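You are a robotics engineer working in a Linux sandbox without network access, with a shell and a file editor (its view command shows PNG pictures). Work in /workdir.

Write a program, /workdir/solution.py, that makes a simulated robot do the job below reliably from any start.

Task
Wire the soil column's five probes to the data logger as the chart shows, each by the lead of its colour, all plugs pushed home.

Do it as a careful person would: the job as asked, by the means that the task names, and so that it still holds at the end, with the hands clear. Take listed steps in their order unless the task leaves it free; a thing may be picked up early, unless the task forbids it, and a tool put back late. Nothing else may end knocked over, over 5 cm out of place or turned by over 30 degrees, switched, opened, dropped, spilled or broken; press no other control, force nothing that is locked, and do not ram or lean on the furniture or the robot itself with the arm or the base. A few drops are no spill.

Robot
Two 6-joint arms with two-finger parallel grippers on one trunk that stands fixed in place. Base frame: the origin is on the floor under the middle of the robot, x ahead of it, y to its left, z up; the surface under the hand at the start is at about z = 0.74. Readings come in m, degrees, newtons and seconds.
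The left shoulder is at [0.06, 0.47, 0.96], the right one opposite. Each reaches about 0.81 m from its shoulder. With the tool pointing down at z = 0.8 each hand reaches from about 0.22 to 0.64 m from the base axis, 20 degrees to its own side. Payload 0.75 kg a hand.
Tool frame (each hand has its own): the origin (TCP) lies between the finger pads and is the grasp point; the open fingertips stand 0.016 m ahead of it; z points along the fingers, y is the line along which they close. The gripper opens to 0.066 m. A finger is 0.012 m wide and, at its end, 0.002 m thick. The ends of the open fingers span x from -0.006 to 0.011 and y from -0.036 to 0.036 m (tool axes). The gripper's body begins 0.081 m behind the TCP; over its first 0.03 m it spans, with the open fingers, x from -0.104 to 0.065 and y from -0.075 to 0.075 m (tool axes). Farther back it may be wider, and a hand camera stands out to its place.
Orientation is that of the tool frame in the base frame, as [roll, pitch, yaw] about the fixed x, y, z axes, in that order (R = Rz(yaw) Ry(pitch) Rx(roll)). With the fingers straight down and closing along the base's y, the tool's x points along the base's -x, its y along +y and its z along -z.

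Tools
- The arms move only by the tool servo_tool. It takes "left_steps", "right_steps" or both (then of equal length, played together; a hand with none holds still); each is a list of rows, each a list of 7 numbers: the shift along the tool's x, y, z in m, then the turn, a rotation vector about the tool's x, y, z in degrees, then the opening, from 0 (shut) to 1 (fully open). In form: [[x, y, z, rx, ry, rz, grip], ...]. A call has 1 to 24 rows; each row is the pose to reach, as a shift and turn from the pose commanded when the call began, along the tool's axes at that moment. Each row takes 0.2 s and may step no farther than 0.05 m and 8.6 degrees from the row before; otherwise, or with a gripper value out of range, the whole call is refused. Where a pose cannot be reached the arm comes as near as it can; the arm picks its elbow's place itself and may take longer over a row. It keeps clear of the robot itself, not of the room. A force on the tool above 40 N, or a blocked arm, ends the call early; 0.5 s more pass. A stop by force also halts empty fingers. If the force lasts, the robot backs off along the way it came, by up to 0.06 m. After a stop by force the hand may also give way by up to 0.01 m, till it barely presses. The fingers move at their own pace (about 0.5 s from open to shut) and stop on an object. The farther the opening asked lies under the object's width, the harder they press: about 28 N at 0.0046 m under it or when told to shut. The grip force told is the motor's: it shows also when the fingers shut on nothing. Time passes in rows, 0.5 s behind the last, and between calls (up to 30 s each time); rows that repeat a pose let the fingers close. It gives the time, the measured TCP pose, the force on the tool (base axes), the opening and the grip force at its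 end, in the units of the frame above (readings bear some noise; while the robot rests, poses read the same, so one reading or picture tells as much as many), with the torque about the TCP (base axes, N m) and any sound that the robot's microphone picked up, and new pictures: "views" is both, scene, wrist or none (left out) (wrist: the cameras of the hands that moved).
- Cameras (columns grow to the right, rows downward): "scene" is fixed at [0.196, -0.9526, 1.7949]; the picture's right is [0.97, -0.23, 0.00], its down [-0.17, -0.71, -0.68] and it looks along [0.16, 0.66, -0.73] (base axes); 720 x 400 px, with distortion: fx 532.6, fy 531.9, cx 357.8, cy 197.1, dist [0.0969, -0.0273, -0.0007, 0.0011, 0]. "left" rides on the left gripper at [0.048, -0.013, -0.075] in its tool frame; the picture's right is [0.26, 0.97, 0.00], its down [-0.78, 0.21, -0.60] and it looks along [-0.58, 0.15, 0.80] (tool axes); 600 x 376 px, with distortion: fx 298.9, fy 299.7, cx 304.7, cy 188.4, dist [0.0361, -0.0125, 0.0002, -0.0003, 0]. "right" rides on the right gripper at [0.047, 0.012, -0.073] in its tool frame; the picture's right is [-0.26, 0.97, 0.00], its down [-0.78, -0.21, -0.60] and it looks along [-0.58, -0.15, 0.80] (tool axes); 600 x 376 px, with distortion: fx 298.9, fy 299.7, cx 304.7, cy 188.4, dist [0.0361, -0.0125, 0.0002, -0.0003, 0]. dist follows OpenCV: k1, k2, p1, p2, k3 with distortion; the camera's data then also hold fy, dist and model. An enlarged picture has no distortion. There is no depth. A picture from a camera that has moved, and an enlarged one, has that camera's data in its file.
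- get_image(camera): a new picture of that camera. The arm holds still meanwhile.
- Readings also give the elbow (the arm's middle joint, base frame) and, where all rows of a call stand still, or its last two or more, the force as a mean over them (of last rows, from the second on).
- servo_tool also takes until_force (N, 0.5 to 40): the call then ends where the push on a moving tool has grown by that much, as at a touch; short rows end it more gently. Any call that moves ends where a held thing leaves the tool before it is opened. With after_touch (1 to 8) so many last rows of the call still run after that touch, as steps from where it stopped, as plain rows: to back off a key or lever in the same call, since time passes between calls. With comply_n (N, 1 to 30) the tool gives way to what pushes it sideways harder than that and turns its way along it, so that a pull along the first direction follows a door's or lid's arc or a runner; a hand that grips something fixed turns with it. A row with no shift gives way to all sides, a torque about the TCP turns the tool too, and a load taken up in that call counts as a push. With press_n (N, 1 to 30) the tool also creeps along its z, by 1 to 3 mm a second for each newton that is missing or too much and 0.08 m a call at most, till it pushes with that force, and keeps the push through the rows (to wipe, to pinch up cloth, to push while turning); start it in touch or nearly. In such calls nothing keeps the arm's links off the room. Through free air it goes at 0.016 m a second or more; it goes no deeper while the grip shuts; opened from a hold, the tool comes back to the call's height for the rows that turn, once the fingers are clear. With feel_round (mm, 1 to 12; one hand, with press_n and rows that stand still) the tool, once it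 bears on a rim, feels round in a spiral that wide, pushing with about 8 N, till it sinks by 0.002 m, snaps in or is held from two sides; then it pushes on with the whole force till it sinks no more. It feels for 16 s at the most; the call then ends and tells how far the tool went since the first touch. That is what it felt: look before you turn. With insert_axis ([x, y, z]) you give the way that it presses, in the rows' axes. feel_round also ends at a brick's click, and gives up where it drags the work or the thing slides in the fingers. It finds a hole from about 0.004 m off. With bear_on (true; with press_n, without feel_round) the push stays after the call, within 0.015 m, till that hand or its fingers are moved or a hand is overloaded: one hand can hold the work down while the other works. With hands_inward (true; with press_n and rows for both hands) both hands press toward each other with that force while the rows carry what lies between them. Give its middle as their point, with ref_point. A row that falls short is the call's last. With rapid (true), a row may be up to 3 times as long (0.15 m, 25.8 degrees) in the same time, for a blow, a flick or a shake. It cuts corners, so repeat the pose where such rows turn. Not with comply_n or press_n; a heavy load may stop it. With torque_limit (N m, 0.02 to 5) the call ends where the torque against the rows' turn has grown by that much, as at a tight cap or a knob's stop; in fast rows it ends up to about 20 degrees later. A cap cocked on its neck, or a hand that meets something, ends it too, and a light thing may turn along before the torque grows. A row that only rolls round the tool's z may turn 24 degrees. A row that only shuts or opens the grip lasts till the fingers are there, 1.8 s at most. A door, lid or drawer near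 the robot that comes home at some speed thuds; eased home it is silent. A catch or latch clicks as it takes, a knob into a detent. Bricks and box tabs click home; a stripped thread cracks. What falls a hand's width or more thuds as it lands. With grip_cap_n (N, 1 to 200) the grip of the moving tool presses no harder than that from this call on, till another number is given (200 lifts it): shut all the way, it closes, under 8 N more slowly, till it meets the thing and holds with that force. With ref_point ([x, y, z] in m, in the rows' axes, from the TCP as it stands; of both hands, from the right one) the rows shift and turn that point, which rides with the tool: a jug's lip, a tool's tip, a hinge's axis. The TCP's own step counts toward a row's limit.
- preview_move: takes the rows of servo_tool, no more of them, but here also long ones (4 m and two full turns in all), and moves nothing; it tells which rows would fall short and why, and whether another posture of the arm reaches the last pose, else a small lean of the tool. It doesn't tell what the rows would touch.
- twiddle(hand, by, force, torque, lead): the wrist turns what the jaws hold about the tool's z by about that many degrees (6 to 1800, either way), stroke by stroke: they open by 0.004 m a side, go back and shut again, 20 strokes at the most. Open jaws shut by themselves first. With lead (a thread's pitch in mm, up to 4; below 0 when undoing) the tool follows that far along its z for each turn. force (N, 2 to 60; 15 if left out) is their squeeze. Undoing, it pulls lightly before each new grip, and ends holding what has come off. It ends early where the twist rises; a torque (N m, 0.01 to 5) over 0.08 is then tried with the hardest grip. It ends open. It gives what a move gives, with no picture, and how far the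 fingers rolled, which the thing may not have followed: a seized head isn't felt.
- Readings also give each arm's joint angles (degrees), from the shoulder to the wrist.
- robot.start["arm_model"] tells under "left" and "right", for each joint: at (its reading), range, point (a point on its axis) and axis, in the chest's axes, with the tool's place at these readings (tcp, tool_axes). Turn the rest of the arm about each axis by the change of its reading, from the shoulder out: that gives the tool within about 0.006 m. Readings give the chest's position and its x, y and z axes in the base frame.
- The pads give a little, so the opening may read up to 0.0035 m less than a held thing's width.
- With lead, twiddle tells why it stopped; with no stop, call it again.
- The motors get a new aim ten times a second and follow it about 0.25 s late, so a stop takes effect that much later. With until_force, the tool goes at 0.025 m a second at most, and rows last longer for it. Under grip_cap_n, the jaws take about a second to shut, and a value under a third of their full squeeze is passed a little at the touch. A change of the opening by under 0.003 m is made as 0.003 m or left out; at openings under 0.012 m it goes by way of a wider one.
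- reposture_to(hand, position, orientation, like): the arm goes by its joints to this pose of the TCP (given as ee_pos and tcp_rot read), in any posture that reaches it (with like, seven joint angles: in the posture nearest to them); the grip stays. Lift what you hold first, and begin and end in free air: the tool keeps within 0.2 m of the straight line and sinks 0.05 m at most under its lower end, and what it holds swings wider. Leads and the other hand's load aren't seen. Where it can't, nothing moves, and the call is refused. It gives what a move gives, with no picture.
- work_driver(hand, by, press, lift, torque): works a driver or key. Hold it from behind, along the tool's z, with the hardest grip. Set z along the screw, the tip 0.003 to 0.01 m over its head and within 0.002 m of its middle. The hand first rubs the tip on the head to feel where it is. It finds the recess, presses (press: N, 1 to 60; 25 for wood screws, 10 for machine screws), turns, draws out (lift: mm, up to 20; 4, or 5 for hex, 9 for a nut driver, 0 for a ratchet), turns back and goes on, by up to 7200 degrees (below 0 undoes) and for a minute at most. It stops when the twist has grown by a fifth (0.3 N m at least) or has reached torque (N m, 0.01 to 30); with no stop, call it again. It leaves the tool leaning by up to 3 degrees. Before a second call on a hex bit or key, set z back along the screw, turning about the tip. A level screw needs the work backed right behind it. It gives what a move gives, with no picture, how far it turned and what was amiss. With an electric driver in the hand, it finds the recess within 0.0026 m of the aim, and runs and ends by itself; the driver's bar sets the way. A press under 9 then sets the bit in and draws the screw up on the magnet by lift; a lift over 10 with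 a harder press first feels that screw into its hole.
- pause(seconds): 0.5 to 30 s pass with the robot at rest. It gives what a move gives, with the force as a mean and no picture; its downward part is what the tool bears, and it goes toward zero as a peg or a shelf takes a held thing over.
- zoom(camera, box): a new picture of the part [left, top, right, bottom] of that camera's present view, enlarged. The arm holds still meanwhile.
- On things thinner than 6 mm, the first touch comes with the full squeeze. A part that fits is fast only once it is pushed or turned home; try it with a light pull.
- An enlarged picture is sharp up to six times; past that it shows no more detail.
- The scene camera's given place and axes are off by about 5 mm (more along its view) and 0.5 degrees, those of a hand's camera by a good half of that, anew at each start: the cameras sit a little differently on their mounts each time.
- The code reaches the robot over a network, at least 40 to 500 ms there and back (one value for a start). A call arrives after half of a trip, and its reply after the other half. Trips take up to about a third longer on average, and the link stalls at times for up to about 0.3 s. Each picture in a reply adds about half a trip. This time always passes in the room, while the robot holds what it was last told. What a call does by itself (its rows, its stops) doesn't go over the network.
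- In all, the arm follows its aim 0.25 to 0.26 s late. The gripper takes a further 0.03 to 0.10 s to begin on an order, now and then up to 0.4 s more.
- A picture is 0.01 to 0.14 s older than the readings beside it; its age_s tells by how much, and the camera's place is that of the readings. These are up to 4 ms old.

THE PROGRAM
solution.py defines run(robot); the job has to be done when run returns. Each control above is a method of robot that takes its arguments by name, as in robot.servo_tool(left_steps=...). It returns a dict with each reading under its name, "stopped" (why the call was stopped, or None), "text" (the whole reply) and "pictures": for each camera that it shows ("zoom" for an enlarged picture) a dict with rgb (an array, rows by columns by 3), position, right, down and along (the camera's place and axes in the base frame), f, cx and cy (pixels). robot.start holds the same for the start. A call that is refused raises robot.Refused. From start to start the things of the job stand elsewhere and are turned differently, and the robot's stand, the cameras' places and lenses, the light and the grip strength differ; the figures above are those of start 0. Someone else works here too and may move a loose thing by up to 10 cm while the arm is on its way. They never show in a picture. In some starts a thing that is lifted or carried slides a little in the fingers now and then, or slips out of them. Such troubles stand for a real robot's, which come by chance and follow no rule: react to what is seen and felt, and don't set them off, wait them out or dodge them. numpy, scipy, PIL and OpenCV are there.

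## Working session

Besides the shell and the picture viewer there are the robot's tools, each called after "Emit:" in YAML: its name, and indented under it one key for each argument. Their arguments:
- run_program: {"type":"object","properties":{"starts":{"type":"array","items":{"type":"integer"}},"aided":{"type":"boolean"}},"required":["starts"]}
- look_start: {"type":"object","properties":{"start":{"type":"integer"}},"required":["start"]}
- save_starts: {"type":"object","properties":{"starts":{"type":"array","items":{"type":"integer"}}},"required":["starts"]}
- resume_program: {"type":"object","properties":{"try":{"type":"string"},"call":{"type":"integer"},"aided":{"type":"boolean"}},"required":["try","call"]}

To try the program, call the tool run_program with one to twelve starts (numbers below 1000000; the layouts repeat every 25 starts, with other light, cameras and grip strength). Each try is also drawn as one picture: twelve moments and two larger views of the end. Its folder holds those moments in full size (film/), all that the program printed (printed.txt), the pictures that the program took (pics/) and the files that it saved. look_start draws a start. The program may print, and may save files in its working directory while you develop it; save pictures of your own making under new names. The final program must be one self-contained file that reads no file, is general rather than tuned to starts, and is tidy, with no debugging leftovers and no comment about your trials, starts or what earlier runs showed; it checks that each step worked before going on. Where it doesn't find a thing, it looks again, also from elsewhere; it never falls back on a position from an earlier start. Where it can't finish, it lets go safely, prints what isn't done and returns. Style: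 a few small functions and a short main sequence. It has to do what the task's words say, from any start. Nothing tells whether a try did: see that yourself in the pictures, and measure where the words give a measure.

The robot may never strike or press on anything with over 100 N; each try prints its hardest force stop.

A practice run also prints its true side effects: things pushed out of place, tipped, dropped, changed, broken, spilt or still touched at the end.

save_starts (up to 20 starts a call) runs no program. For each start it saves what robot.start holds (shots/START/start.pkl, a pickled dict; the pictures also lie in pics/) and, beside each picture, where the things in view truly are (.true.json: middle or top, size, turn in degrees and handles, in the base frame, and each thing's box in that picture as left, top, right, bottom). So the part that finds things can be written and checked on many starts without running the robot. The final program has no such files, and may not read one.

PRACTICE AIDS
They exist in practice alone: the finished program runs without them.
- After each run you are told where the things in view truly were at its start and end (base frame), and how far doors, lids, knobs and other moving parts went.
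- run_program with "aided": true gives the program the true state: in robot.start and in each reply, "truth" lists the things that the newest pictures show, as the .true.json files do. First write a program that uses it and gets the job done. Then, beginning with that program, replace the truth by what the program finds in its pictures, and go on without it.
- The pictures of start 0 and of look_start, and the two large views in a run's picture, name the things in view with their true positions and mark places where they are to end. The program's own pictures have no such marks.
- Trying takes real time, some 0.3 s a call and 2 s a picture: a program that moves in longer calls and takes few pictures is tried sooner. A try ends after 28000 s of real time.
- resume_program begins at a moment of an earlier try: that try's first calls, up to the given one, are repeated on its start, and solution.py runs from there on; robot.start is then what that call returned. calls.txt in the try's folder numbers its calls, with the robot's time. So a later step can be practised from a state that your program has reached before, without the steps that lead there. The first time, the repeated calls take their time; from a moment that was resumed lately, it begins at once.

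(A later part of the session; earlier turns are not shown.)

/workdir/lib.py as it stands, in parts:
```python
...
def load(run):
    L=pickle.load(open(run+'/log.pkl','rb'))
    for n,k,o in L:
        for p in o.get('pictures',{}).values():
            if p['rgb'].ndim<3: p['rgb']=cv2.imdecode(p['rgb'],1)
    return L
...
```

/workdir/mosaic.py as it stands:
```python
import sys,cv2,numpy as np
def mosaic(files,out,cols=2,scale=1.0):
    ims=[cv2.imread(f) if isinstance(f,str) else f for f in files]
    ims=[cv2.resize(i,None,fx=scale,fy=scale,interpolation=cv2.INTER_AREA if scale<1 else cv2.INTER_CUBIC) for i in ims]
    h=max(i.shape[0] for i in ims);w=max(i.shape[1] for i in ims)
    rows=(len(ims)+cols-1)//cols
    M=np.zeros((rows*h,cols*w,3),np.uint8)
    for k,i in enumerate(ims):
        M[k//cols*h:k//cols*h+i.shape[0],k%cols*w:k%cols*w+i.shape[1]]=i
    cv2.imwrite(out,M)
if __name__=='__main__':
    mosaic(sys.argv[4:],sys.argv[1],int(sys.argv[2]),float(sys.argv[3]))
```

```bash
cd /workdir; cat > pushstat.py <<'E'
import sys,glob,re,numpy as np,collections
R=collections.defaultdict(list)
for f in sorted(sum([glob.glob(a+'/out.txt') for a in sys.argv[1:]],[])):
    cur=None
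    for l in open(f):
        w=l.split()
        if l.startswith('=='): name=f.split('/')[1][4:]+' '+w[1][0]+' '+w[2]
        if w and w[0]=='held': held=l.strip()
        if w and w[0]=='tip': cur=dict(name=name,v=int(w[-1]) if 'variant' in l else 0,p=[],held=held);R[cur['v']].append(cur)
        if w and w[0]=='push':
            a=re.findall(r'\[(.*?)\]',l);cur['p'].append((float(w[2]),np.array(a[0].split(),float),np.array(a[1].split(),float),'SNAP' in l,'None' not in l,int(w[1])))
for v in sorted(R):
    ok=[c for c in R[v] if c['p'][-1][3] and not c['p'][-1][4]]
    print('variant',v,len(ok),'/',len(R[v]),'force',np.percentile([c['p'][-1][0] for c in ok],[10,50,90]),'calls',np.mean([len(c['p']) for c in ok]).round(1))
    for c in R[v]:
        if c not in ok:
            p=c['p'][-1];print('    ',c['name'],p[5],'f',p[0],p[1],'prev',c['p'][-2][1] if len(c['p'])>1 else '','snap' if p[3] else '','stopped' if p[4] else '',c['held'][5:])
E
sed -i 's/if c not in ok/if not any(c is o for o in ok)/' pushstat.py; python3 pushstat.py 'runs/019_*'
```

```text
variant 0 19 / 21 force [18.  22.  27.6] calls 12.7
     start0 l yellow 448 f 15.0 [ 2.1 -3.6 -0.1] prev [ 2.  -3.6  0.1]   438 [-0.4 -0.6 14.3] tilt 14.3 yaw 0.4 0.75
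     start3 l yellow 212 f 27.0 [11.3 -0.4 -0.8] prev [11.4 -0.3 -0.6]  stopped 176 [ 1.3  0.9 12.2] tilt 9.6 yaw -0.1 0.66
variant 1 21 / 22 force [18. 21. 27.] calls 12.0
     start3 r white 1127 f 36.0 [ 9.9  0.4 -0.3] prev [ 9.6 -0.1 -0.1]  stopped 1110 [0.7 0.3 8.2] tilt 9.9 yaw 0.1 0.44
variant 2 21 / 23 force [18. 21. 25.] calls 12.0
     start0 l green 307 f 36.0 [15.8  0.2  0.5] prev [13.8  0.2 -0.2]   287 [-1.6  0.1 10. ] tilt 14.9 yaw -0.4 0.67
     start3 r white 1291 f 15.0 [ 0.5  0.  -1.3] prev [ 0.4  0.1 -1.2]   1280 [1.6 0.6 8.1] tilt 11.6 yaw 0.9 0.45
variant 3 17 / 20 force [16.2 23.  27.4] calls 13.2
     start3 r yellow 1027 f 35.0 [12.6  0.6  0.4] prev [12.6  0.5  0.3]   1007 [1.3 0.7 9.7] tilt 16.4 yaw 0.3 0.67
     start5 r white 638 f 15.0 [ 4.  -0.   1.4] prev [1.7 0.2 0.5]   628 [1.8 0.2 9.6] tilt 11.5 yaw 0.4 0.44
     start8 l white 366 f 15.0 [ 1.2 -1.4 -2.1] prev [ 1.3 -1.1 -1.8]   355 [ 0.7  0.4 10.7] tilt 13.8 yaw 0.3 0.55
```

```bash
cd /workdir && for s in 0 3 5 8 10 11 12 21; do echo "--- $s"; grep -n -i -E "stop|TROUBLE|BROKE|GAVE|POP|thud" runs/019_start$s/out.txt | cut -c1-260 | sed -e 's/  */ /g' | head -14; done
```

```text
--- 0
51:TROUBLE 168 the blue plug sits badly in the fingers
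205:TROUBLE 383 the red plug sits badly in the fingers
560:TROUBLE 903 the right arm was stopped
--- 3
90: push 212 27.0 [11.3 -0.4 -0.8] [-1. -0.2 4.7] stopped in row 1 (left hand): the force on the tool passed its limit at 40 N (the readings are from after the stop); the commanded pose is now the measured one 
157:TROUBLE 317 the blue plug sits badly in the fingers
312:TROUBLE 606 the blue plug was not found
332:TROUBLE 687 the blue plug has moved
353:TROUBLE 768 the blue plug was not found
372:TROUBLE 839 the blue plug was not found
574: push 1127 36.0 [ 9.9 0.4 -0.3] [0.2 0.9 5.4] stopped in row 1 (right hand): the force on the tool passed its limit at 40 N (the readings are from after the stop); the commanded pose is now the measured one 
580:TROUBLE 1144 the white plug sits badly in the fingers
598:TROUBLE 1176 the green plug was not found
--- 5
--- 8
298:TROUBLE 513 the blue plug sits badly in the fingers
--- 10
268:TROUBLE 452 the yellow plug sits badly in the fingers
480:TROUBLE 798 the yellow plug sits badly in the fingers
--- 11
141:TROUBLE 278 the blue plug sits badly in the fingers
261:TROUBLE 454 the blue plug sits badly in the fingers
287:TROUBLE 494 the blue plug sits badly in the fingers
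315:TROUBLE 546 the blue plug sits badly in the fingers
344:TROUBLE 593 the place is out of reach
369:TROUBLE 648 the blue plug has moved
--- 12
49:TROUBLE 149 the blue plug sits badly in the fingers
339:TROUBLE 594 the red plug was not found
549:GAVE UP 935 a move was refused: row 1 steps farther than a row can; nothing moved
--- 21
280:TROUBLE 500 the yellow plug sits badly in the fingers
495:TROUBLE 845 the yellow plug sits badly in the fingers
```

```bash
cd /workdir && head -30 runs/019_start21/calls.txt | cut -c1-200 | tail -4; cat > t29.py <<'E'
import pickle,glob,re
for s in (0,3,5,8,10,11,12,21):
    L=pickle.load(open(f'runs/019_start{s}/log.pkl','rb'))
    for i,(n,k,o) in enumerate(L):
        if o.get('stopped'):
            side=[x for x in k if x.endswith('steps')][0][:-6]
            print(s,i,side,len(k[side+'_steps']),o[side+'_ee_pos'],str(o['stopped'])[:150])
E
python3 t29.py
```

```text
27 36.9 s servo_tool
28 38.1 s pause
29 39.3 s pause
30 39.5 s get_image
0 206 left 1 [0.3077, 0.372, 0.7577] stopped in row 1 (left hand): the force on the tool passed its limit at 52 N (the readings are from after the stop); the commanded pose is now the mea
0 268 left 1 [0.2646, 0.3361, 0.7575] stopped in row 1 (left hand): the force on the tool passed its limit at 50 N (the readings are from after the stop); the commanded pose is now the mea
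0 836 right 1 [0.2954, -0.3564, 0.7588] stopped in row 1 (right hand): the force on the tool passed its limit at 40 N (the readings are from after the stop); the commanded pose is now the me
0 903 right 6 [0.2565, -0.3737, 0.7936] stopped in row 3 (right hand): the held thing left the tool; the commanded pose is now the measured one
3 212 left 1 [0.5697, 0.2988, 0.8058] stopped in row 1 (left hand): the force on the tool passed its limit at 40 N (the readings are from after the stop); the commanded pose is now the mea
3 361 left 1 [0.4153, 0.4645, 0.7568] stopped in row 1 (left hand): the force on the tool passed its limit at 40 N (the readings are from after the stop); the commanded pose is now the mea
3 422 left 1 [0.2791, 0.3807, 0.7563] stopped in row 1 (left hand): the force on the tool passed its limit at 50 N (the readings are from after the stop); the commanded pose is now the mea
3 1127 right 1 [0.5693, -0.1829, 0.8058] stopped in row 1 (right hand): the force on the tool passed its limit at 40 N (the readings are from after the stop); the commanded pose is now the me
5 218 left 1 [0.3995, 0.4789, 0.7597] stopped in row 1 (left hand): the force on the tool passed its limit at 40 N (the readings are from after the stop); the commanded pose is now the mea
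5 405 left 1 [0.3129, 0.4747, 0.7602] stopped in row 1 (left hand): the force on the tool passed its limit at 56 N (the readings are from after the stop); the commanded pose is now the mea
5 711 right 1 [0.3537, -0.3501, 0.7594] stopped in row 1 (right hand): the force on the tool passed its limit at 40 N (the readings are from after the stop); the commanded pose is now the me
8 274 left 1 [0.4303, 0.3409, 0.7569] stopped in row 1 (left hand): the force on the tool passed its limit at 40 N (the readings are from after the stop); the commanded pose is now the mea
8 734 right 1 [0.3176, -0.302, 0.7579] stopped in row 1 (right hand): the force on the tool passed its limit at 40 N (the readings are from after the stop); the commanded pose is now the me
8 794 right 1 [0.4642, -0.3755, 0.7577] stopped in row 1 (right hand): the force on the tool passed its limit at 40 N (the readings are from after the stop); the commanded pose is now the me
10 587 right 1 [0.4081, -0.3711, 0.757] stopped in row 1 (right hand): the force on the tool passed its limit at 40 N (the readings are from after the stop); the commanded pose is now the me
10 651 right 1 [0.393, -0.3058, 0.757] stopped in row 1 (right hand): the force on the tool passed its limit at 40 N (the readings are from after the stop); the commanded pose is now the me
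11 312 left 1 [0.3674, 0.3678, 0.7584] stopped in row 1 (left hand): the force on the tool passed its limit at 40 N (the readings are from after the stop); the commanded pose is now the mea
11 864 right 1 [0.4231, -0.2742, 0.7597] stopped in row 1 (right hand): the force on the tool passed its limit at 40 N (the readings are from after the stop); the commanded pose is now the me
11 915 right 1 [0.3342, -0.3726, 0.76] stopped in row 1 (right hand): the force on the tool passed its limit at 40 N (the readings are from after the stop); the commanded pose is now the me
12 683 right 1 [0.363, -0.4042, 0.7568] stopped in row 1 (right hand): the force on the tool passed its limit at 40 N (the readings are from after the stop); the commanded pose is now the me
21 165 left 1 [0.3748, 0.5314, 0.7608] stopped in row 1 (left hand): the force on the tool passed its limit at 40 N (the readings are from after the stop); the commanded pose is now the mea
21 228 left 1 [0.2899, 0.5056, 0.7617] stopped in row 1 (left hand): the force on the tool passed its limit at 64 N (the readings are from after the stop); the commanded pose is now the mea
21 296 left 1 [0.2588, 0.418, 0.7606] stopped in row 1 (left hand): the force on the tool passed its limit at 62 N (the readings are from after the stop); the commanded pose is now the mea
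21 359 left 1 [0.4794, 0.4786, 0.7595] stopped in row 1 (left hand): the force on the tool passed its limit at 40 N (the readings are from after the stop); the commanded pose is now the mea
21 419 left 1 [0.435, 0.3989, 0.7614] stopped in row 1 (left hand): the force on the tool passed its limit at 40 N (the readings are from after the stop); the commanded pose is now the mea
21 773 right 1 [0.3238, -0.2932, 0.7569] stopped in row 1 (right hand): the force on the tool passed its limit at 40 N (the readings are from after the stop); the commanded pose is now the me
```

```bash
cd /workdir && grep -n -B9 -A4 "grip 0" runs/019_start21/out.txt | sed -n '29,58p' | cut -c1-170 | sed -e 's/  */ /g'; python3 - <<'E'
import pickle
L=pickle.load(open('/workdir/runs/019_start21/log.pkl','rb'))
for i in (227,228,229):
    n,k,o=L[i];print(i,k['left_steps'][-1] and [round(x,4) for x in k['left_steps'][-1]],o['left_ee_pos'],o['left_ft_force'],o['left_width'],o['left_grip_force'],o['t'])
print(L[228][2]['text'][:700])
E
```

```text
95- 231 l to [0.4454 0.1825 0.8296] err [-3.2 -0.2 -4.3] [ 0.5 0.2 -0.3] F [ 1.5 -1.2 2.6] w 0.0126 t 304.6 []
--
127- close [([0.262, 0.41, 0.747], 95, 0.88)]
128- plan (0, 0, 15, 0, 0.028)
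129- 283 l to [0.2626 0.408 0.8677] err [ 0.7 -0.8 3.4] [-0.7 -1.2 -0.1] F [ 4.4 -2.9 -0.8] w 0.0276 t 362.5 []
130- 284 l to [0.2626 0.408 0.7927] err [ 1.4 -0.1 4. ] [-0.5 -0.9 0.2] F [ 2. -0.5 2.8] w 0.0276 t 364.4 []
131- hover [0.2621 0.4106 0.746 ] 95.3 0.89
132- 292 l to [0.2623 0.4087 0.7769] err [-1.2 -0.4 -0. ] [ 0. 0.2 -0.1] F [-3.9 2.6 3.3] w 0.0276 t 373.4 []
133- 293 l to [0.2623 0.4087 0.7659] err [-0.8 -0.7 -0.3] [ 0.1 0.1 -0.1] F [-3.4 2.2 3.2] w 0.0276 t 374.2 []
134- 294 l to [0.2623 0.4087 0.7589] err [ 1.8 -1.2 0.1] [-0.5 -0.4 -0.2] F [-2.1 -0.1 3.1] w 0.0276 t 375.1 []
135- 295 l to [0.2623 0.4087 0.7539] err [ 2.7 -1. 3.9] [-0.4 -0.6 -0.2] F [-9.1 1.1 33.8] w 0.0286 t 376.1 []
136: grip 0.0242 [-0.0004 0.0001 0.0123] [ 8. 10.6 27.4]
137- 297 l to [0.2637 0.3938 0.842 ] err [-2.3 -0.4 -0.1] [ 2. 1.4 -0.3] F [-0.4 0.8 -5.6] w 0.0125 t 378.9 []
138- roll 0
139- 298 l to [0.4411 0.3226 0.8542] err [ 1.5 -5.5 1.7] [-0.1 0.1 -0.5] F [-6.5 1.9 0.9] w 0.0125 t 383.2 []
140- 299 l to [0.4461 0.3225 0.8292] err [ 3.6 -2.4 2.5] [-0.3 -0.6 0. ] F [ 0.6 -0.1 3.5] w 0.0125 t 384.1 []
--
171- plan (0, 0, 10, -10, 0.028)
172- 347 l to [0.4656 0.471 0.8659] err [ 4.5 -1.4 1.4] [-0.3 -0.4 0. ] F [ 6.2 -0.7 -2.8] w 0.028 t 437.9 []
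173- 348 l to [0.4786 0.4707 0.7921] err [-1.3 1.2 0.4] [-0.1 -0.1 0.1] F [-0.8 -1. 1.4] w 0.028 t 439.6 []
174- hover [0.4869 0.4719 0.7461] 88.8 0.91
175- 353 l to [0.481 0.4711 0.779 ] err [-0.2 -0.4 -0.1] [-0.1 0. 0.1] F [-5.5 1.3 3. ] w 0.028 t 444.4 []
176- 354 l to [0.4829 0.471 0.7682] err [0.1 0.6 0.2] [-0. -0.1 0. ] F [-6. -0.5 2.1] w 0.028 t 445.3 []
177- 355 l to [0.4842 0.471 0.7613] err [-0.1 0.5 -0.6] [-0. -0. 0.3] F [-5.7 0.3 2.8] w 0.028 t 446.2 []
178- 356 l to [0.485 0.471 0.7563] err [-0.2 0.7 3.9] [ 0.1 -0.1 0.1] F [-14. 0.6 14.5] w 0.0289 t 447.1 []
179- 358 l to [0.4854 0.471 0.7542] err [0.1 0.3 4.7] [ 0.2 -0.1 -0.2] F [-16.3 0.4 22.4] w 0.0193 t 448.9 []
180: grip 0.0166 [0.0007 0.0028 0.0127] [2.5 0.4 2.3]
181- 360 l to [0.4699 0.4563 0.8406] err [-4.9 2.8 -0. ] [0.4 1.2 0.1] F [ 6.6 -0.9 -4.2] w 0.0126 t 451.6 []
182- roll 0
183- 361 l to [0.4439 0.3926 0.8545] err [-2.4 0.3 1.1] [ 0.1 0. -0.1] F [ 8.2 -1.4 -2.7] w 0.0126 t 455.7 []
227 [0.0017, -0.0004, 0.0047, 0.1997, -0.0309, -0.0931, 0.4242] [0.2932, 0.5059, 0.7612] [-7.1, -2.8, 35.0] 0.0293 4.8 296.5
228 [0.0, 0.0, 0.0, 0.0, 0.0, 0.0, 0.0] [0.2899, 0.5056, 0.7617] [-2.0, 1.3, 1.3] 0.0254 0.2 297.5
229 [-0.0131, -0.007, -0.0935, 1.2993, 0.3197, -0.6702, 0.0] [0.2952, 0.4899, 0.8483] [-0.2, -0.1, -5.2] 0.0126 32.8 299.4
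t: 297.5
left_ee_pos: [0.2899, 0.5056, 0.7617]
left_tcp_rot: [179.0, 18.2, -83.6]
left_ft_force: [-2.0, 1.3, 1.3]
left_mean force: [-8.27, -4.12, 38.45]
left_torque: [-0.06, -0.12, -0.06]
left_width: 0.0254
left_grip_force: 0.2
left_joint angles: [6.1, 15.6, 0.0, 144.2, -36.4, 30.4, 135.9]
left_elbow: [0.197, 0.4549, 1.233]
right_ee_pos: [0.2674, -0.4736, 1.0302]
right_tcp_rot: [178.8, 1.3, 176.2]
right_ft_force: [-0.7, 0.5, -0.1]
right_mean force: [-0.82, 0.01, 0.14]
right_torque: [0.01, 0.0, -0.02]
right_width: 0.066
right_grip_force: 0.1
right_joint angles: [-2.1, -29.6, 0.0, 123.5, 1.2, 84.8, 1.6]
right_elbow: [-0.0359, -0.4659, 1.25]
left joints allow a turn about the tool's z of: [310.
```

```bash
cd /workdir && for s in 0 3 8 10 11 12 21; do echo "--- $s"; grep -v -E " to \[|push" runs/019_start$s/out.txt | grep -B7 "sits badly" | grep -E "plan|held|==|TROU" | sed -e 's/  */ /g' | cut -c1-100; done; tail -12 runs/019_start12/out.txt | cut -c1-200| sed -e 's/  */ /g'
```

```text
--- 0
 plan (0, 0, 15, 0, 0.028)
 held 162 [-1.7 -0.3 10.3] tilt 13.2 yaw -0.3 0.61
 held 168 [-1.3 -0.4 6.5] tilt -4.5 yaw -1.7 0.53
TROUBLE 168 the blue plug sits badly in the fingers
 plan (0, 0, 15, -25, 0.021)
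 held 378 [ 0.1 0. 17.4] tilt 14.2 yaw 0.3 0.7
 held 383 [-0.2 0.1 18.1] tilt 13.3 yaw 0.1 0.73
TROUBLE 383 the red plug sits badly in the fingers
--- 3
== left blue 291 [0.451 0.4132 0.7463] 94 0.89
 plan (0, 0, 15, 0, 0.028)
 held 317 [1.1 0.3 8.9] tilt 4.3 yaw -1.9 0.55
TROUBLE 317 the blue plug sits badly in the fingers
 held 1103 [1.1 0.1 9.1] tilt 14.9 yaw -0.4 0.58
 held 1110 [0.7 0.3 8.2] tilt 9.9 yaw 0.1 0.44
 held 1139 [1.1 0.1 8.5] tilt 9.3 yaw -0.3 0.47
 held 1144 [1.2 0.3 8.2] tilt 8.8 yaw -0.3 0.56
TROUBLE 1144 the white plug sits badly in the fingers
--- 8
== right blue 485 [ 0.5585 -0.3205 0.7467] -98 1.0
 plan (0, 0, 0, 20, 0.028)
 held 513 [-1.3 -0.5 12.8] tilt -0.4 yaw -0.1 0.73
TROUBLE 513 the blue plug sits badly in the fingers
--- 10
== right yellow 420 [ 0.5606 -0.2186 0.7468] -85 1.0
 plan (0, 0, 10, 25, 0.028)
 held 452 [-2.1 -0.6 16.7] tilt 5.4 yaw 0.6 0.83
TROUBLE 452 the yellow plug sits badly in the fingers
 plan (0, 0, 15, 0, 0.024)
 held 792 [-10.4 -2.1 34. ] tilt 5.4 yaw -0.1 0.44
 held 798 [-4. -0.7 18. ] tilt 4.2 yaw 0.3 0.53
TROUBLE 798 the yellow plug sits badly in the fingers
--- 11
 plan (0, 0, 15, 0, 0.028)
 held 270 [ 1.9 0.2 11.4] tilt 14.9 yaw 1.1 0.55
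 held 278 [ 2. -0.1 10.8] tilt 8.8 yaw 0.2 0.53
TROUBLE 278 the blue plug sits badly in the fingers
== left blue 426 [0.453 0.1581 0.7464] 25 0.92
 plan (0, 0, 15, 0, 0.024)
 held 454 [-0.4 0.7 11.4] tilt 4.7 yaw -1.2 0.56
TROUBLE 454 the blue plug sits badly in the fingers
== left blue 468 [0.418 0.1835 0.7465] 21 0.94
 plan (0, 0, 15, 0, 0.021)
 held 494 [1.1 0.7 8.9] tilt 8.8 yaw -0.2 0.64
TROUBLE 494 the blue plug sits badly in the fingers
== left blue 521 [0.3945 0.16 0.7464] 25 1.0
 plan (0, 0, 15, 0, 0.028)
 held 546 [0.7 0.4 9.3] tilt 5.9 yaw -0.5 0.56
TROUBLE 546 the blue plug sits badly in the fingers
--- 12
== left blue 119 [0.5613 0.2464 0.7467] 93 1.0
 plan (0, 0, 10, -15, 0.028)
 held 149 [ 0.7 -0.2 9.4] tilt -6.2 yaw -3.1 0.41
TROUBLE 149 the blue plug sits badly in the fingers
--- 21
== right yellow 471 [ 0.471 -0.2233 0.7463] -103 1.0
 plan (0, 0, 10, 15, 0.028)
 held 500 [ 0.2 -0.5 12.9] tilt 8.6 yaw -0.2 0.69
TROUBLE 500 the yellow plug sits badly in the fingers
== right yellow 820 [ 0.388 -0.0012 0.7467] -14 1.0
 plan (0, 0, 15, 0, 0.024)
 held 845 [ 2.8 -0.4 11.1] tilt 13.4 yaw -0.5 0.69
TROUBLE 845 the yellow plug sits badly in the fingers
 898 r to [ 0.4637 -0.329 0.8892] err [ 0.7 -2.5 4.2] [-0.4 -0.4 -0.1] F [-7.2 -3.7 0.6] w 0.0276 t 1352.0 []
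 899 r to [ 0.5486 -0.329 0.852 ] err [-0.8 -0.1 -0.8] [-0.1 0.2 -0.3] F [-8.7 -3.2 0.3] w 0.0276 t 1354.3 []
 seat 904 blue [-1.2 -0.1 0.4] 0.91
 905 r to [ 0.5486 -0.284 0.852 ] err [ 0.3 -1.6 -1.2] [-0.3 -0. -0.1] F [-9.1 -3.9 -0.7] w 0.0276 t 1362.7 []
 seat 911 green [-1.4 -0.2 0.3] 0.91
 912 r to [ 0.5485 -0.239 0.852 ] err [-0.2 -0.9 -0.4] [-0.6 -0.1 -0. ] F [-9. -5.4 0.6] w 0.0276 t 1372.6 []
 seat 919 white [-1.3 -0.2 -0. ] 0.56
 920 r to [ 0.5485 -0.1996 0.8518] err [ 1.4 -0.3 -0. ] [-0. -0.2 0.3] F [-8.6 -5.3 1.2] w 0.0276 t 1383.8 []
 seat 927 red [-1.5 -0.1 0.7] 0.91
 928 r to [ 0.5485 -0.1656 0.8499] err [ 0.5 1. -0.2] [ 0. -0.1 0.2] F [3.1 1.3 2.3] w 0.0276 t 1395.1 []
 seat 935 yellow [-1.2 0.2 0.8] 0.88
GAVE UP 935 a move was refused: row 1 steps farther than a row can; nothing moved
```

```bash
cd /workdir && cat > t30.py <<'E'
from lib import *
ims=[]
for s,calls in ((11,(270,278,454,494)),(0,(162,168)),(3,(317,1110)),(10,(792,798)),(12,(149,)),(5,(628,))):
    L=load(f'runs/019_start{s}')
    for c in calls:
        im=np.ascontiguousarray(L[c][2]['pictures']['zoom']['rgb'][...,::-1]);cv2.putText(im,'%d/%d'%(s,c),(5,25),0,0.8,(0,255,255),2);ims.append(im)
mosaic(ims,'v/a.png',3,0.75)
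E
python3 t30.py
```

```text
(no output)
```

View /workdir/v/a.png

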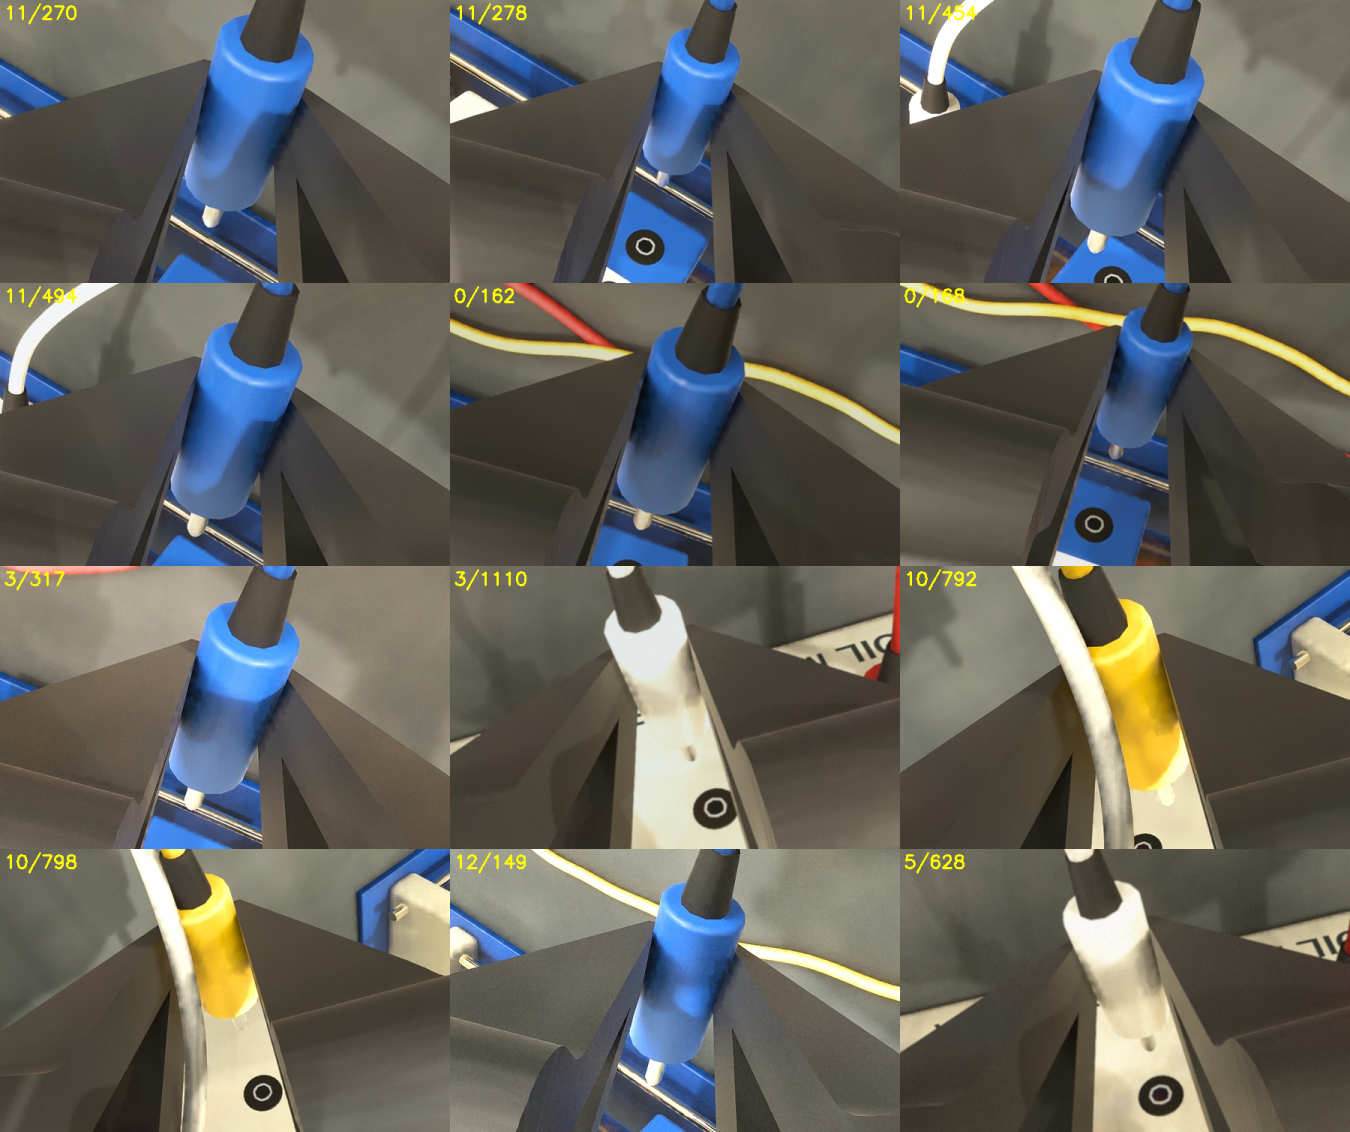

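```bash
cd /workdir && grep -h "seat" runs/019_start*/out.txt | sed -e 's/\[ */[/' | awk '{print $3,$4,$NF}' | tr -d '[' | awk '{c=$1; n[c]++; if($3<0.5||$2>0.3||$2<-2.5) print}' | tr '\n' ';'; echo; grep seat runs/019_start11/out.txt | grep blue; grep seat runs/019_start3/out.txt | grep blue; grep -v -E " to \[|push|held|socket" runs/019_start3/out.txt | grep -A12 -E "== right green" | head -30;  python3 - <<'E'
import pickle
L=pickle.load(open('/workdir/runs/019_start3/log.pkl','rb'))
last=None
for i,(n,k,o) in enumerate(L):
    for t in o.get('truth') or []:
        if t['name']=='green plug' and t['centre'][1]<0.15:
            if last is None or max(abs(a-b) for a,b in zip(last,t['centre']))>0.01: print(i,t['centre'],o['t'],o['left_ee_pos'],o['right_ee_pos']);last=t['centre']
E
```

```text
green -1.7 0.48;yellow -1.9 0.48;blue -0.5 0.36;red -0.7 0.48;blue -0.5 0.34;yellow -1.3 0.48;red -1.6 0.48;blue -1.4 0.34;blue -1.4 0.41;red -1.2 0.48;red -1. 0.48;yellow -1.1 0.48;green -1.4 0.48;blue -7.8 0.33;red -1.2 0.48;white -0.8 0.33;yellow -1.1 0.47;blue -0.7 0.33;white -1.3 0.38;blue -0.8 0.31;red -0.8 0.48;blue -0.8 0.38;white -1.1 0.48;red -1.2 0.48;blue -0.6 0.38;yellow 6.4 0.42;yellow -0.6 0.47;red -1.4 0.48;green -1.7 0.48;blue -1.3 0.3;blue 6.8 0.22;green -1.4 0.48;yellow -0.6 0.42;red -1.3 0.48;green -1. 0.0;blue -0.8 0.28;yellow -0.6 0.41;red -1.2 0.48;green -1. 0.0;white -0.9 0.42;blue -5.9 0.3;green -1.7 0.48;yellow -0.8 0.45;red -1.2 0.48;green -1. 0.0;blue -1. 0.31;red -1.1 0.47;yellow -1.2 0.47;blue -0.9 0.36;yellow -0.8 0.47;red -1. 0.48;blue -1. 0.34;yellow -1.6 0.47;blue -1.3 0.38;yellow -1.6 0.48;
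   seat 722 blue [ 0.2 -0.   0. ] 0.91
   seat 964 blue [-7.8 -0.4  0.5] 0.33
   seat 987 blue [0.1 0.1 0. ] 0.91
   seat 530 blue [-1.3 -1.   0.2] 0.3
   seat 968 blue [-1.4  0.2  0.4] 0.91
   seat 1468 blue [ 6.8 -0.4  0.4] 0.22
   seat 1491 blue [-1.4  0.2  0.7] 0.91
   seat 1876 blue [-0.8 -0.1 -0.6] 0.28
   seat 1906 blue [-1.5  0.2  0.6] 0.91
   seat 2315 blue [-5.9  0.3 -0.5] 0.3
   seat 2339 blue [-1.6  0.2  0.6] 0.91
== right green 1166 [ 0.2493 -0.2281  0.7465] -128 1.0
  close []
  close []
TROUBLE 1176 the green plug was not found
== right white 1241 [ 0.4313 -0.1872  0.7466] -24 0.89
  close [([0.431, -0.188, 0.747], -24, 0.88)]
  plan (0, 0, 15, 0, 0.024)
  hover [ 0.4311 -0.1878  0.7476] -23.7 0.86
  grip 0.0126 [0.0014 0.0002 0.0106] [-7.4 -7.5 11.8]
  roll 5
   tip [-2.1  0.3 -1.9] variant 2
   tip [0.3 0.6 1.2] variant 3
   seat 1334 white [-0.8 -0.1 -0.1] 0.58
0 [0.263, -0.23, 0.747] 0.0 [0.3106, 0.1706, 1.1016] [0.3368, -0.1097, 1.0248]
1088 [0.219, -0.013, 0.409] 1395.9 [0.2697, 0.467, 1.0367] [0.4813, -0.1817, 0.8563]
1089 [0.221, 0.023, 0.402] 1396.8 [0.2697, 0.467, 1.0367] [0.4855, -0.1798, 0.8313]
1090 [0.222, 0.046, 0.399] 1398.0 [0.2697, 0.467, 1.0367] [0.4857, -0.1798, 0.8303]
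1091 [0.222, 0.057, 0.398] 1399.2 [0.2697, 0.467, 1.0367] [0.4856, -0.18, 0.83]
```

View /workdir/runs/019_start3/film.png

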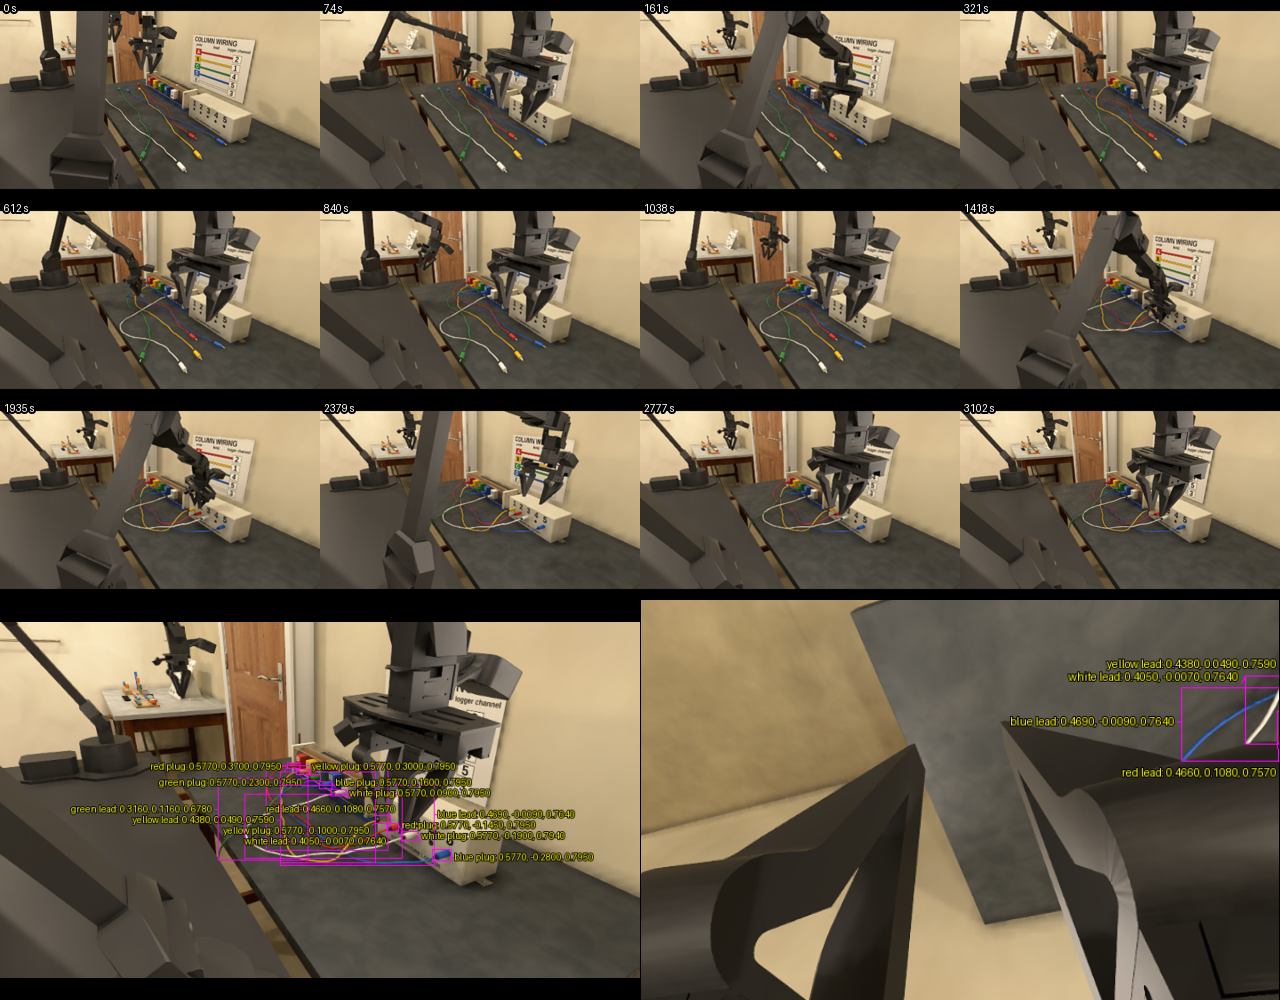

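```bash
cd /workdir && grep -E "== right|TROU" runs/019_start3/out.txt | tail -9; python3 - <<'E'
import pickle
L=pickle.load(open('/workdir/runs/019_start3/log.pkl','rb'))
last={}
for i,(n,k,o) in enumerate(L[:1100]):
    for t in o.get('truth') or []:
        if t['name'] in('green lead','white lead') or t['name'] in ('green plug','white plug') and t['centre'][1]<0.15:
            key=t['name']
            if key not in last or max(abs(a-b) for a,b in zip(last[key],t['centre']))>0.008:
                if i>840: print(i,key,t['centre'],o['t'],o['right_ee_pos'])
                last[key]=t['centre']
E
sed -n '/== right white 10/,/roll/p' runs/019_start3/out.txt | cut -c1-150 | sed -e 's/  */ /g' | head -20; grep -A3 "^  roll" runs/019_start3/out.txt | grep -E " 108[0-9] " | cut -c1-200
```

```text
TROUBLE 839 the blue plug was not found
== right red 846 [ 0.4778 -0.216   0.7465] -91 1.0
== right blue 906 [ 0.5343 -0.3034  0.7463] -78 1.0
== right yellow 969 [ 0.4221 -0.3175  0.7464] -99 1.0
== right white 1069 [ 0.3411 -0.3378  0.7463] -97 0.92
TROUBLE 1144 the white plug sits badly in the fingers
== right green 1166 [ 0.2493 -0.2281  0.7465] -128 1.0
TROUBLE 1176 the green plug was not found
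== right white 1241 [ 0.4313 -0.1872  0.7466] -24 0.89
1087 green plug [0.255, -0.237, 0.747] 1391.6 [0.3522, -0.3199, 0.8374]
1087 white lead [0.355, -0.045, 0.763] 1391.6 [0.3522, -0.3199, 0.8374]
1087 white plug [0.352, -0.331, 0.828] 1391.6 [0.3522, -0.3199, 0.8374]
1088 green lead [0.316, 0.101, 0.679] 1395.9 [0.4813, -0.1817, 0.8563]
1088 green plug [0.219, -0.013, 0.409] 1395.9 [0.4813, -0.1817, 0.8563]
1088 white lead [0.364, -0.007, 0.775] 1395.9 [0.4813, -0.1817, 0.8563]
1088 white plug [0.487, -0.19, 0.843] 1395.9 [0.4813, -0.1817, 0.8563]
1089 green plug [0.221, 0.023, 0.402] 1396.8 [0.4855, -0.1798, 0.8313]
1089 white plug [0.491, -0.188, 0.819] 1396.8 [0.4855, -0.1798, 0.8313]
1090 green lead [0.317, 0.113, 0.677] 1398.0 [0.4857, -0.1798, 0.8303]
1090 green plug [0.222, 0.046, 0.399] 1398.0 [0.4857, -0.1798, 0.8303]
1091 green plug [0.222, 0.057, 0.398] 1399.2 [0.4856, -0.18, 0.83]
1096 white lead [0.38, -0.007, 0.763] 1404.8 [0.5227, -0.1853, 0.8023]
1096 white plug [0.527, -0.192, 0.79] 1404.8 [0.5227, -0.1853, 0.8023]
== right white 1069 [ 0.3411 -0.3378 0.7463] -97 0.92
 1069 r to [ 0.547 -0.1273 0.88 ] err [1.5 1. 0.9] F [-1.4 -0.6 -3.6] w 0.0656 t 1367.3 []
 1070 r to [ 0.3549 -0.2697 0.8685] err [ 3.1 -1.7 6. ] [ 0.4 -1.1 -0.1] F [ 6.1 4.3 -2.8] w 0.0656 t 1371.9 []
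 close [([0.34, -0.338, 0.747], -97, 0.81)]
 plan (0, 0, 15, 0, 0.028)
 1076 r to [ 0.3407 -0.3363 0.868 ] err [1.1 2.5 5.4] [ 0.7 -1.5 0.2] F [ 5.4 3.7 -1.7] w 0.0275 t 1379.2 []
 1077 r to [ 0.3407 -0.3363 0.793 ] err [2.5 1.7 4.6] [ 0.8 -1.3 0.1] F [0.4 1.8 3.4] w 0.0275 t 1381.1 []
 hover [ 0.3404 -0.3384 0.7471] -97.1 0.84
 1082 r to [ 0.3406 -0.3366 0.778 ] err [1.5 0.3 0.4] [ 0.3 -0.5 0.1] F [-3.5 -1.4 3.3] w 0.0275 t 1386.0 []
 1083 r to [ 0.3406 -0.3366 0.767 ] err [1.5 0.4 0.2] [ 0.2 -0.1 0.1] F [-4.7 -2.6 3.2] w 0.0275 t 1386.9 []
 1084 r to [ 0.3406 -0.3366 0.76 ] err [0.7 0. 0. ] [0.1 0. 0.1] F [1.8 1.1 2.8] w 0.0275 t 1387.8 []
 1085 r to [ 0.3406 -0.3366 0.755 ] err [ 0.2 -0.3 2.6] [-0. -0.3 -0.1] F [ 2.3 0.8 18.4] w 0.0274 t 1388.7 []
 grip 0.0126 [0.001 0.0008 0.0108] [-1.2 -0.8 18.6]
 1087 r to [ 0.3425 -0.3217 0.8431] err [-0.5 -2.9 -4.3] [-0.2 0.2 -0. ] F [ 0. -1.2 -4.1] w 0.0126 t 1391.6 []
 roll 5
   1088 r to [ 0.4725 -0.1868  0.8563] err [-0.5  0.3 -2.2] [-0.2  0.4 -0.2] F [-5.7 -4.   1.6] w 0.0126 t 1395.9  []
   1089 r to [ 0.4775 -0.1868  0.8313] err [-1.1  2.  -2.1] [-0.3  0.3  0.3] F [ 0.2 -0.4  3.1] w 0.0126 t 1396.8  []
```

```bash
cd /workdir && cat > t31.py <<'E'
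import pickle,re,glob,json,numpy as np
for run in ['runs/018_start1','runs/018_start19']+[f'runs/019_start{s}' for s in (0,3,5,8,10,11,12,21)]:
    L=pickle.load(open(run+'/log.pkl','rb'))
    T0=L[0][2]['truth'];s='';seen=set();cur=None
    for l in open(run+'/out.txt'):
        if l.startswith('=='): cur=tuple(l.split()[1:3])
        m=re.search(r'close \[\(\[([-0-9.]+), ([-0-9.]+)',l)
        if m and cur not in seen:
            seen.add(cur);p=np.array([float(m[1]),float(m[2])])
            c=[t['centre'] for t in T0 if t['name']==cur[1]+' plug' and (t['centre'][1]>0.05)==(cur[0]=='left')]
            if c: s+='%s%s %d%+d,%+d | '%(cur[0][0],cur[1][0],c[0][0]*100,round((p[0]-c[0][0])*100),round((p[1]-c[0][1])*100))
    mins={}
    for n,k,o in L:
        for t in o.get('truth') or []:
            if 'lead' in t['name']: mins[t['name'][0]]=min(mins.get(t['name'][0],9),min(c[0] for c in t['corners']))
    print(run[9:],s,mins)
E
python3 t31.py; python3 - <<'E'
import glob,json,numpy as np
xs=[]
for d in sorted(glob.glob('/workdir/shots/*'),key=lambda d:int(d.split('/')[-1])):
    P={}
    for f in glob.glob(d+'/pics/*.true.json'):
        J=json.load(open(f));J=J if isinstance(J,list) else J.get('things',J)
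        for t in J:
            if 'plug' in t['name']: P[(t['name'],t['centre'][1]>0.05)]=t['centre'][0]
    print(d.split('/')[-1],sorted(round(v*100) for k,v in P.items() if k[1])[:2],sorted(round(v*100) for k,v in P.items() if not k[1])[:2],end='; ')
E
```

```text
start1 ly 48+1,+0 | lb 42+1,+0 | lr 36+1,+0 | lw 30+1,+0 | lg 28+1,+0 | ry 49+0,+1 | rb 44-1,-1 | rr 35+0,+11 | rw 29-1,-5 | rg 28-1,+0 |  {'r': 0.343, 'y': 0.335, 'g': 0.207, 'b': 0.341, 'w': 0.221}
start19 ly 55+0,+1 | lb 46+0,+1 | lr 40+0,+0 | lg 39+0,+1 | lw 34+0,+1 | ry 49+1,+0 | rb 55+2,-1 | rr 45+0,+16 | rw 37+1,-2 | rg 33+1,-1 |  {'r': 0.378, 'y': 0.393, 'g': 0.277, 'b': 0.312, 'w': 0.281}
start0 lb 36-1,-1 | lw 31-1,+0 | lg 27-1,+0 | lr 52-1,-1 | ly 51-1,-1 | ry 49+0,+2 | rr 45+0,+9 | rb 38+0,-1 | rw 29+0,-1 | rg 25+0,+1 |  {'r': 0.341, 'y': 0.339, 'g': 0.25, 'b': 0.249, 'w': 0.263}
start3 ly 53-1,+0 | lr 57-1,+0 | lb 45-1,+0 | lg 41-1,+0 | lw 28-1,+0 | rr 48-1,+0 | rb 56-3,+0 | ry 43-1,-1 | rw 34-1,+0 |  {'r': 0.412, 'y': 0.348, 'g': 0.219, 'b': 0.354, 'w': 0.217}
start5 lb 51+1,+0 | lw 39+1,+0 | lr 51+1,+0 | ly 44+1,+0 | lg 31+1,+0 | rb 44+0,-2 | rr 39+1,+15 | rw 40+0,-2 | ry 35+0,+2 | rg 33+0,+1 |  {'r': 0.348, 'y': 0.306, 'g': 0.237, 'b': 0.351, 'w': 0.249}
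start8 lb 56-1,-1 | ly 54-1,+0 | lg 43-1,+0 | lw 36-1,+0 | lr 33-1,+0 | rb 56+0,-1 | ry 49+1,+4 | rg 42+0,+0 | rr 37-1,+18 | rw 33-1,-1 |  {'r': 0.33, 'y': 0.393, 'g': 0.362, 'b': 0.378, 'w': 0.307}
start10 lr 57+0,+1 | lb 48+0,+1 | ly 52+0,+1 | lw 35+0,+0 | lg 32+0,+0 | ry 56+0,+0 | rr 44+1,+12 | rb 40+0,+1 | rw 39+0,-6 | rg 37-1,+4 |  {'r': 0.392, 'y': 0.336, 'g': 0.326, 'b': 0.381, 'w': 0.316}
start11 lr 48+1,+1 | ly 55+1,+1 | lb 43+1,+1 | lw 37+1,+0 | lg 29+1,+0 | rb 55-2,-1 | ry 48+0,+10 | rw 45+0,+1 | rr 43-1,+19 | rg 33+0,+3 |  {'r': 0.369, 'y': 0.362, 'g': 0.298, 'b': 0.305, 'w': 0.372}
start12 lb 54+1,+0 | lw 47+1,+0 | ly 52+1,+0 | lr 43+1,+0 | lg 42+1,+0 | rb 55-2,+0 | ry 41-1,+0 | rw 36+0,+0 | rg 32-1,+0 | rr 47-2,+13 |  {'r': 0.407, 'y': 0.405, 'g': 0.269, 'b': 0.358, 'w': 0.319}
start21 lb 37+1,-1 | lw 28+1,-1 | lg 25+1,-1 | ly 47+1,-1 | lr 43+1,-1 | ry 47+0,+2 | rr 46-1,+15 | rb 42-1,-1 | rw 39+0,-3 | rg 32-1,+1 |  {'r': 0.337, 'y': 0.21, 'g': 0.252, 'b': 0.306, 'w': 0.28}
0 [27, 31] [25, 30]; 1 [29, 31] [28, 30]; 2 [28, 34] [32, 33]; 3 [29, 42] [26, 35]; 4 [29, 38] [23, 33]; 5 [31, 40] [33, 36]; 6 [30, 38] [33, 38]; 7 [27, 32] [23, 38]; 8 [33, 36] [33, 37]; 9 [30, 39] [29, 38]; 10 [32, 35] [37, 39]; 11 [30, 37] [33, 43]; 12 [42, 44] [33, 36]; 13 [28, 46] [31, 36]; 14 [33, 38] [29, 30]; 15 [24, 28] [23, 32]; 16 [33, 39] [29, 37]; 17 [34, 41] [29, 30]; 18 [32, 37] [37, 42]; 19 [34, 40] [33, 37]; 20 [24, 37] [24, 33]; 21 [25, 29] [33, 39]; 22 [37, 37] [28, 32]; 23 [30, 33] [25, 32]; 24 [26, 32] [23, 32]; 
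```

```bash
cd /workdir && grep -E "seat.*\[ *6\.4" runs/019_start*/out.txt; grep -A28 -E "seat.*\[ *6\.4" runs/019_start*/out.txt | cut -d- -f2- | cut -c1-110 | sed -e 's/  */ /g' | grep -v " to " | head -30; cat > t30.py <<'E'
from lib import *
import sys
ims=[]
for a in sys.argv[3:]:
    s,calls=a.split(':')
    L=load(f'runs/{s}')
    for c in map(int,calls.split(',')):
        im=np.ascontiguousarray(list(L[c][2]['pictures'].values())[0]['rgb'][...,::-1]);cv2.putText(im,'%s/%d'%(s[9:],c),(5,25),0,0.8,(0,255,255),2);ims.append(im)
mosaic(ims,'v/a.png',int(sys.argv[1]),float(sys.argv[2]))
E
grep seat runs/019_start3/out.txt | grep -E "14[0-9][0-9]"
```

```text
runs/019_start3/out.txt:   seat 199 yellow [ 6.4 -0.2  0.7] 0.42
0.2 0.7] 0.42
 tip [10.6 -0.4 0.2] variant 0
 push 204 3.0 [10.5 -0.4 -0. ] [-15.8 5.5 3.9] None 
 push 205 6.0 [10.5 -0.4 -0.2] [-20. 4.8 4.2] None 
 push 206 9.0 [10.6 -0.4 -0.1] [-17.4 3.4 2.2] None 
 push 207 12.0 [10.6 -0.4 -0.1] [-20.4 4. 2.7] None 
 push 208 15.0 [10.7 -0.4 -0.2] [-23. 4.6 2.9] None 
 push 209 18.0 [10.8 -0.5 -0.3] [-28.9 6.8 2.7] None 
 push 210 21.0 [10.9 -0.5 -0.5] [-32.7 7.6 3.1] None 
 push 211 24.0 [11.4 -0.3 -0.6] [-28.1 4.6 5.3] None 
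 push 212 27.0 [11.3 -0.4 -0.8] [-1. -0.2 4.7] stopped in row 1 (left hand): the force on the tool passed 
 seat 218 yellow [-0.6 -0.1 -1.9] 0.47
== left red 219 [0.5656 0.5025 0.7467] 82 0.91
 close [([0.566, 0.502, 0.747], 84, 0.89)]
 plan (0, 0, 15, -20, 0.021)
 hover [0.5658 0.5021 0.7465] 83.7 0.91
   seat 1462 white [-0.5 -0.5  0.2] 0.53
   seat 1468 blue [ 6.8 -0.4  0.4] 0.22
   seat 1473 green [-1.4 -0.4  0.5] 0.48
   seat 1477 yellow [-0.6 -0.2 -1.6] 0.42
   seat 1481 red [-1.3  0.   0.2] 0.48
   seat 1491 blue [-1.4  0.2  0.7] 0.91
   seat 1496 green [-1. -0.  0.] 0.0
```

```bash
cd /workdir && python3 t30.py 3 0.7 019_start11:964 019_start3:1468,2315,199,218,1496; python3 - <<'E'
import pickle
L=pickle.load(open('/workdir/runs/019_start3/log.pkl','rb'))
for i in list(range(186,220)):
    o=L[i][2]
    print(i,L[i][0][:5],[ (t['centre'][0],t['centre'][2],t['tilt']) for t in o.get('truth',[]) if t['name']=='yellow plug' and t['centre'][1]>0.2],o.get('left_width'),[l for l in o['text'].split('\n') if 'heard' in l],end='; ') if i in (189,190,191,192,193,194,195,196,199,203,212,213,218) else 0
E
grep -E "push 1(8|9)" runs/019_start3/out.txt | head -12 | tail -5
```

```text
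189 servo [(0.572, 0.795, 90)] 0.0126 []; 190 servo [(0.573, 0.795, 90)] 0.0126 []; 191 servo [(0.573, 0.795, 90)] 0.0126 []; 192 servo [(0.577, 0.795, 90)] 0.0126 ['heard: snap']; 193 servo [(0.577, 0.795, 90)] 0.0124 []; 194 servo [(0.577, 0.795, 90)] 0.0245 []; 195 servo [(0.577, 0.795, 90)] 0.0245 []; 196 servo [(0.577, 0.795, 90)] 0.0284 []; 199 zoom [(0.577, 0.795, 90)] None []; 203 servo [(0.577, 0.795, 90)] 0.0124 []; 212 servo [(0.577, 0.795, 90)] 0.0124 []; 213 servo [(0.577, 0.795, 90)] 0.0124 []; 218 zoom [(0.577, 0.795, 90)] None [];    push 187 9.0 [10.1  0.2 -0.2] [-16.7   4.5   0.5] None  
   push 188 12.0 [10.6  0.3  0.1] [-17.7   3.9   1.1] None  
   push 189 15.0 [11.5  0.3 -0.2] [-20.3   5.    1.4] None  
   push 190 18.0 [12.   0.2  0.1] [-19.1   3.3   0.8] None  
   push 191 21.0 [12.3  0.2 -0. ] [-23.7   5.1  -0.7] None  
```

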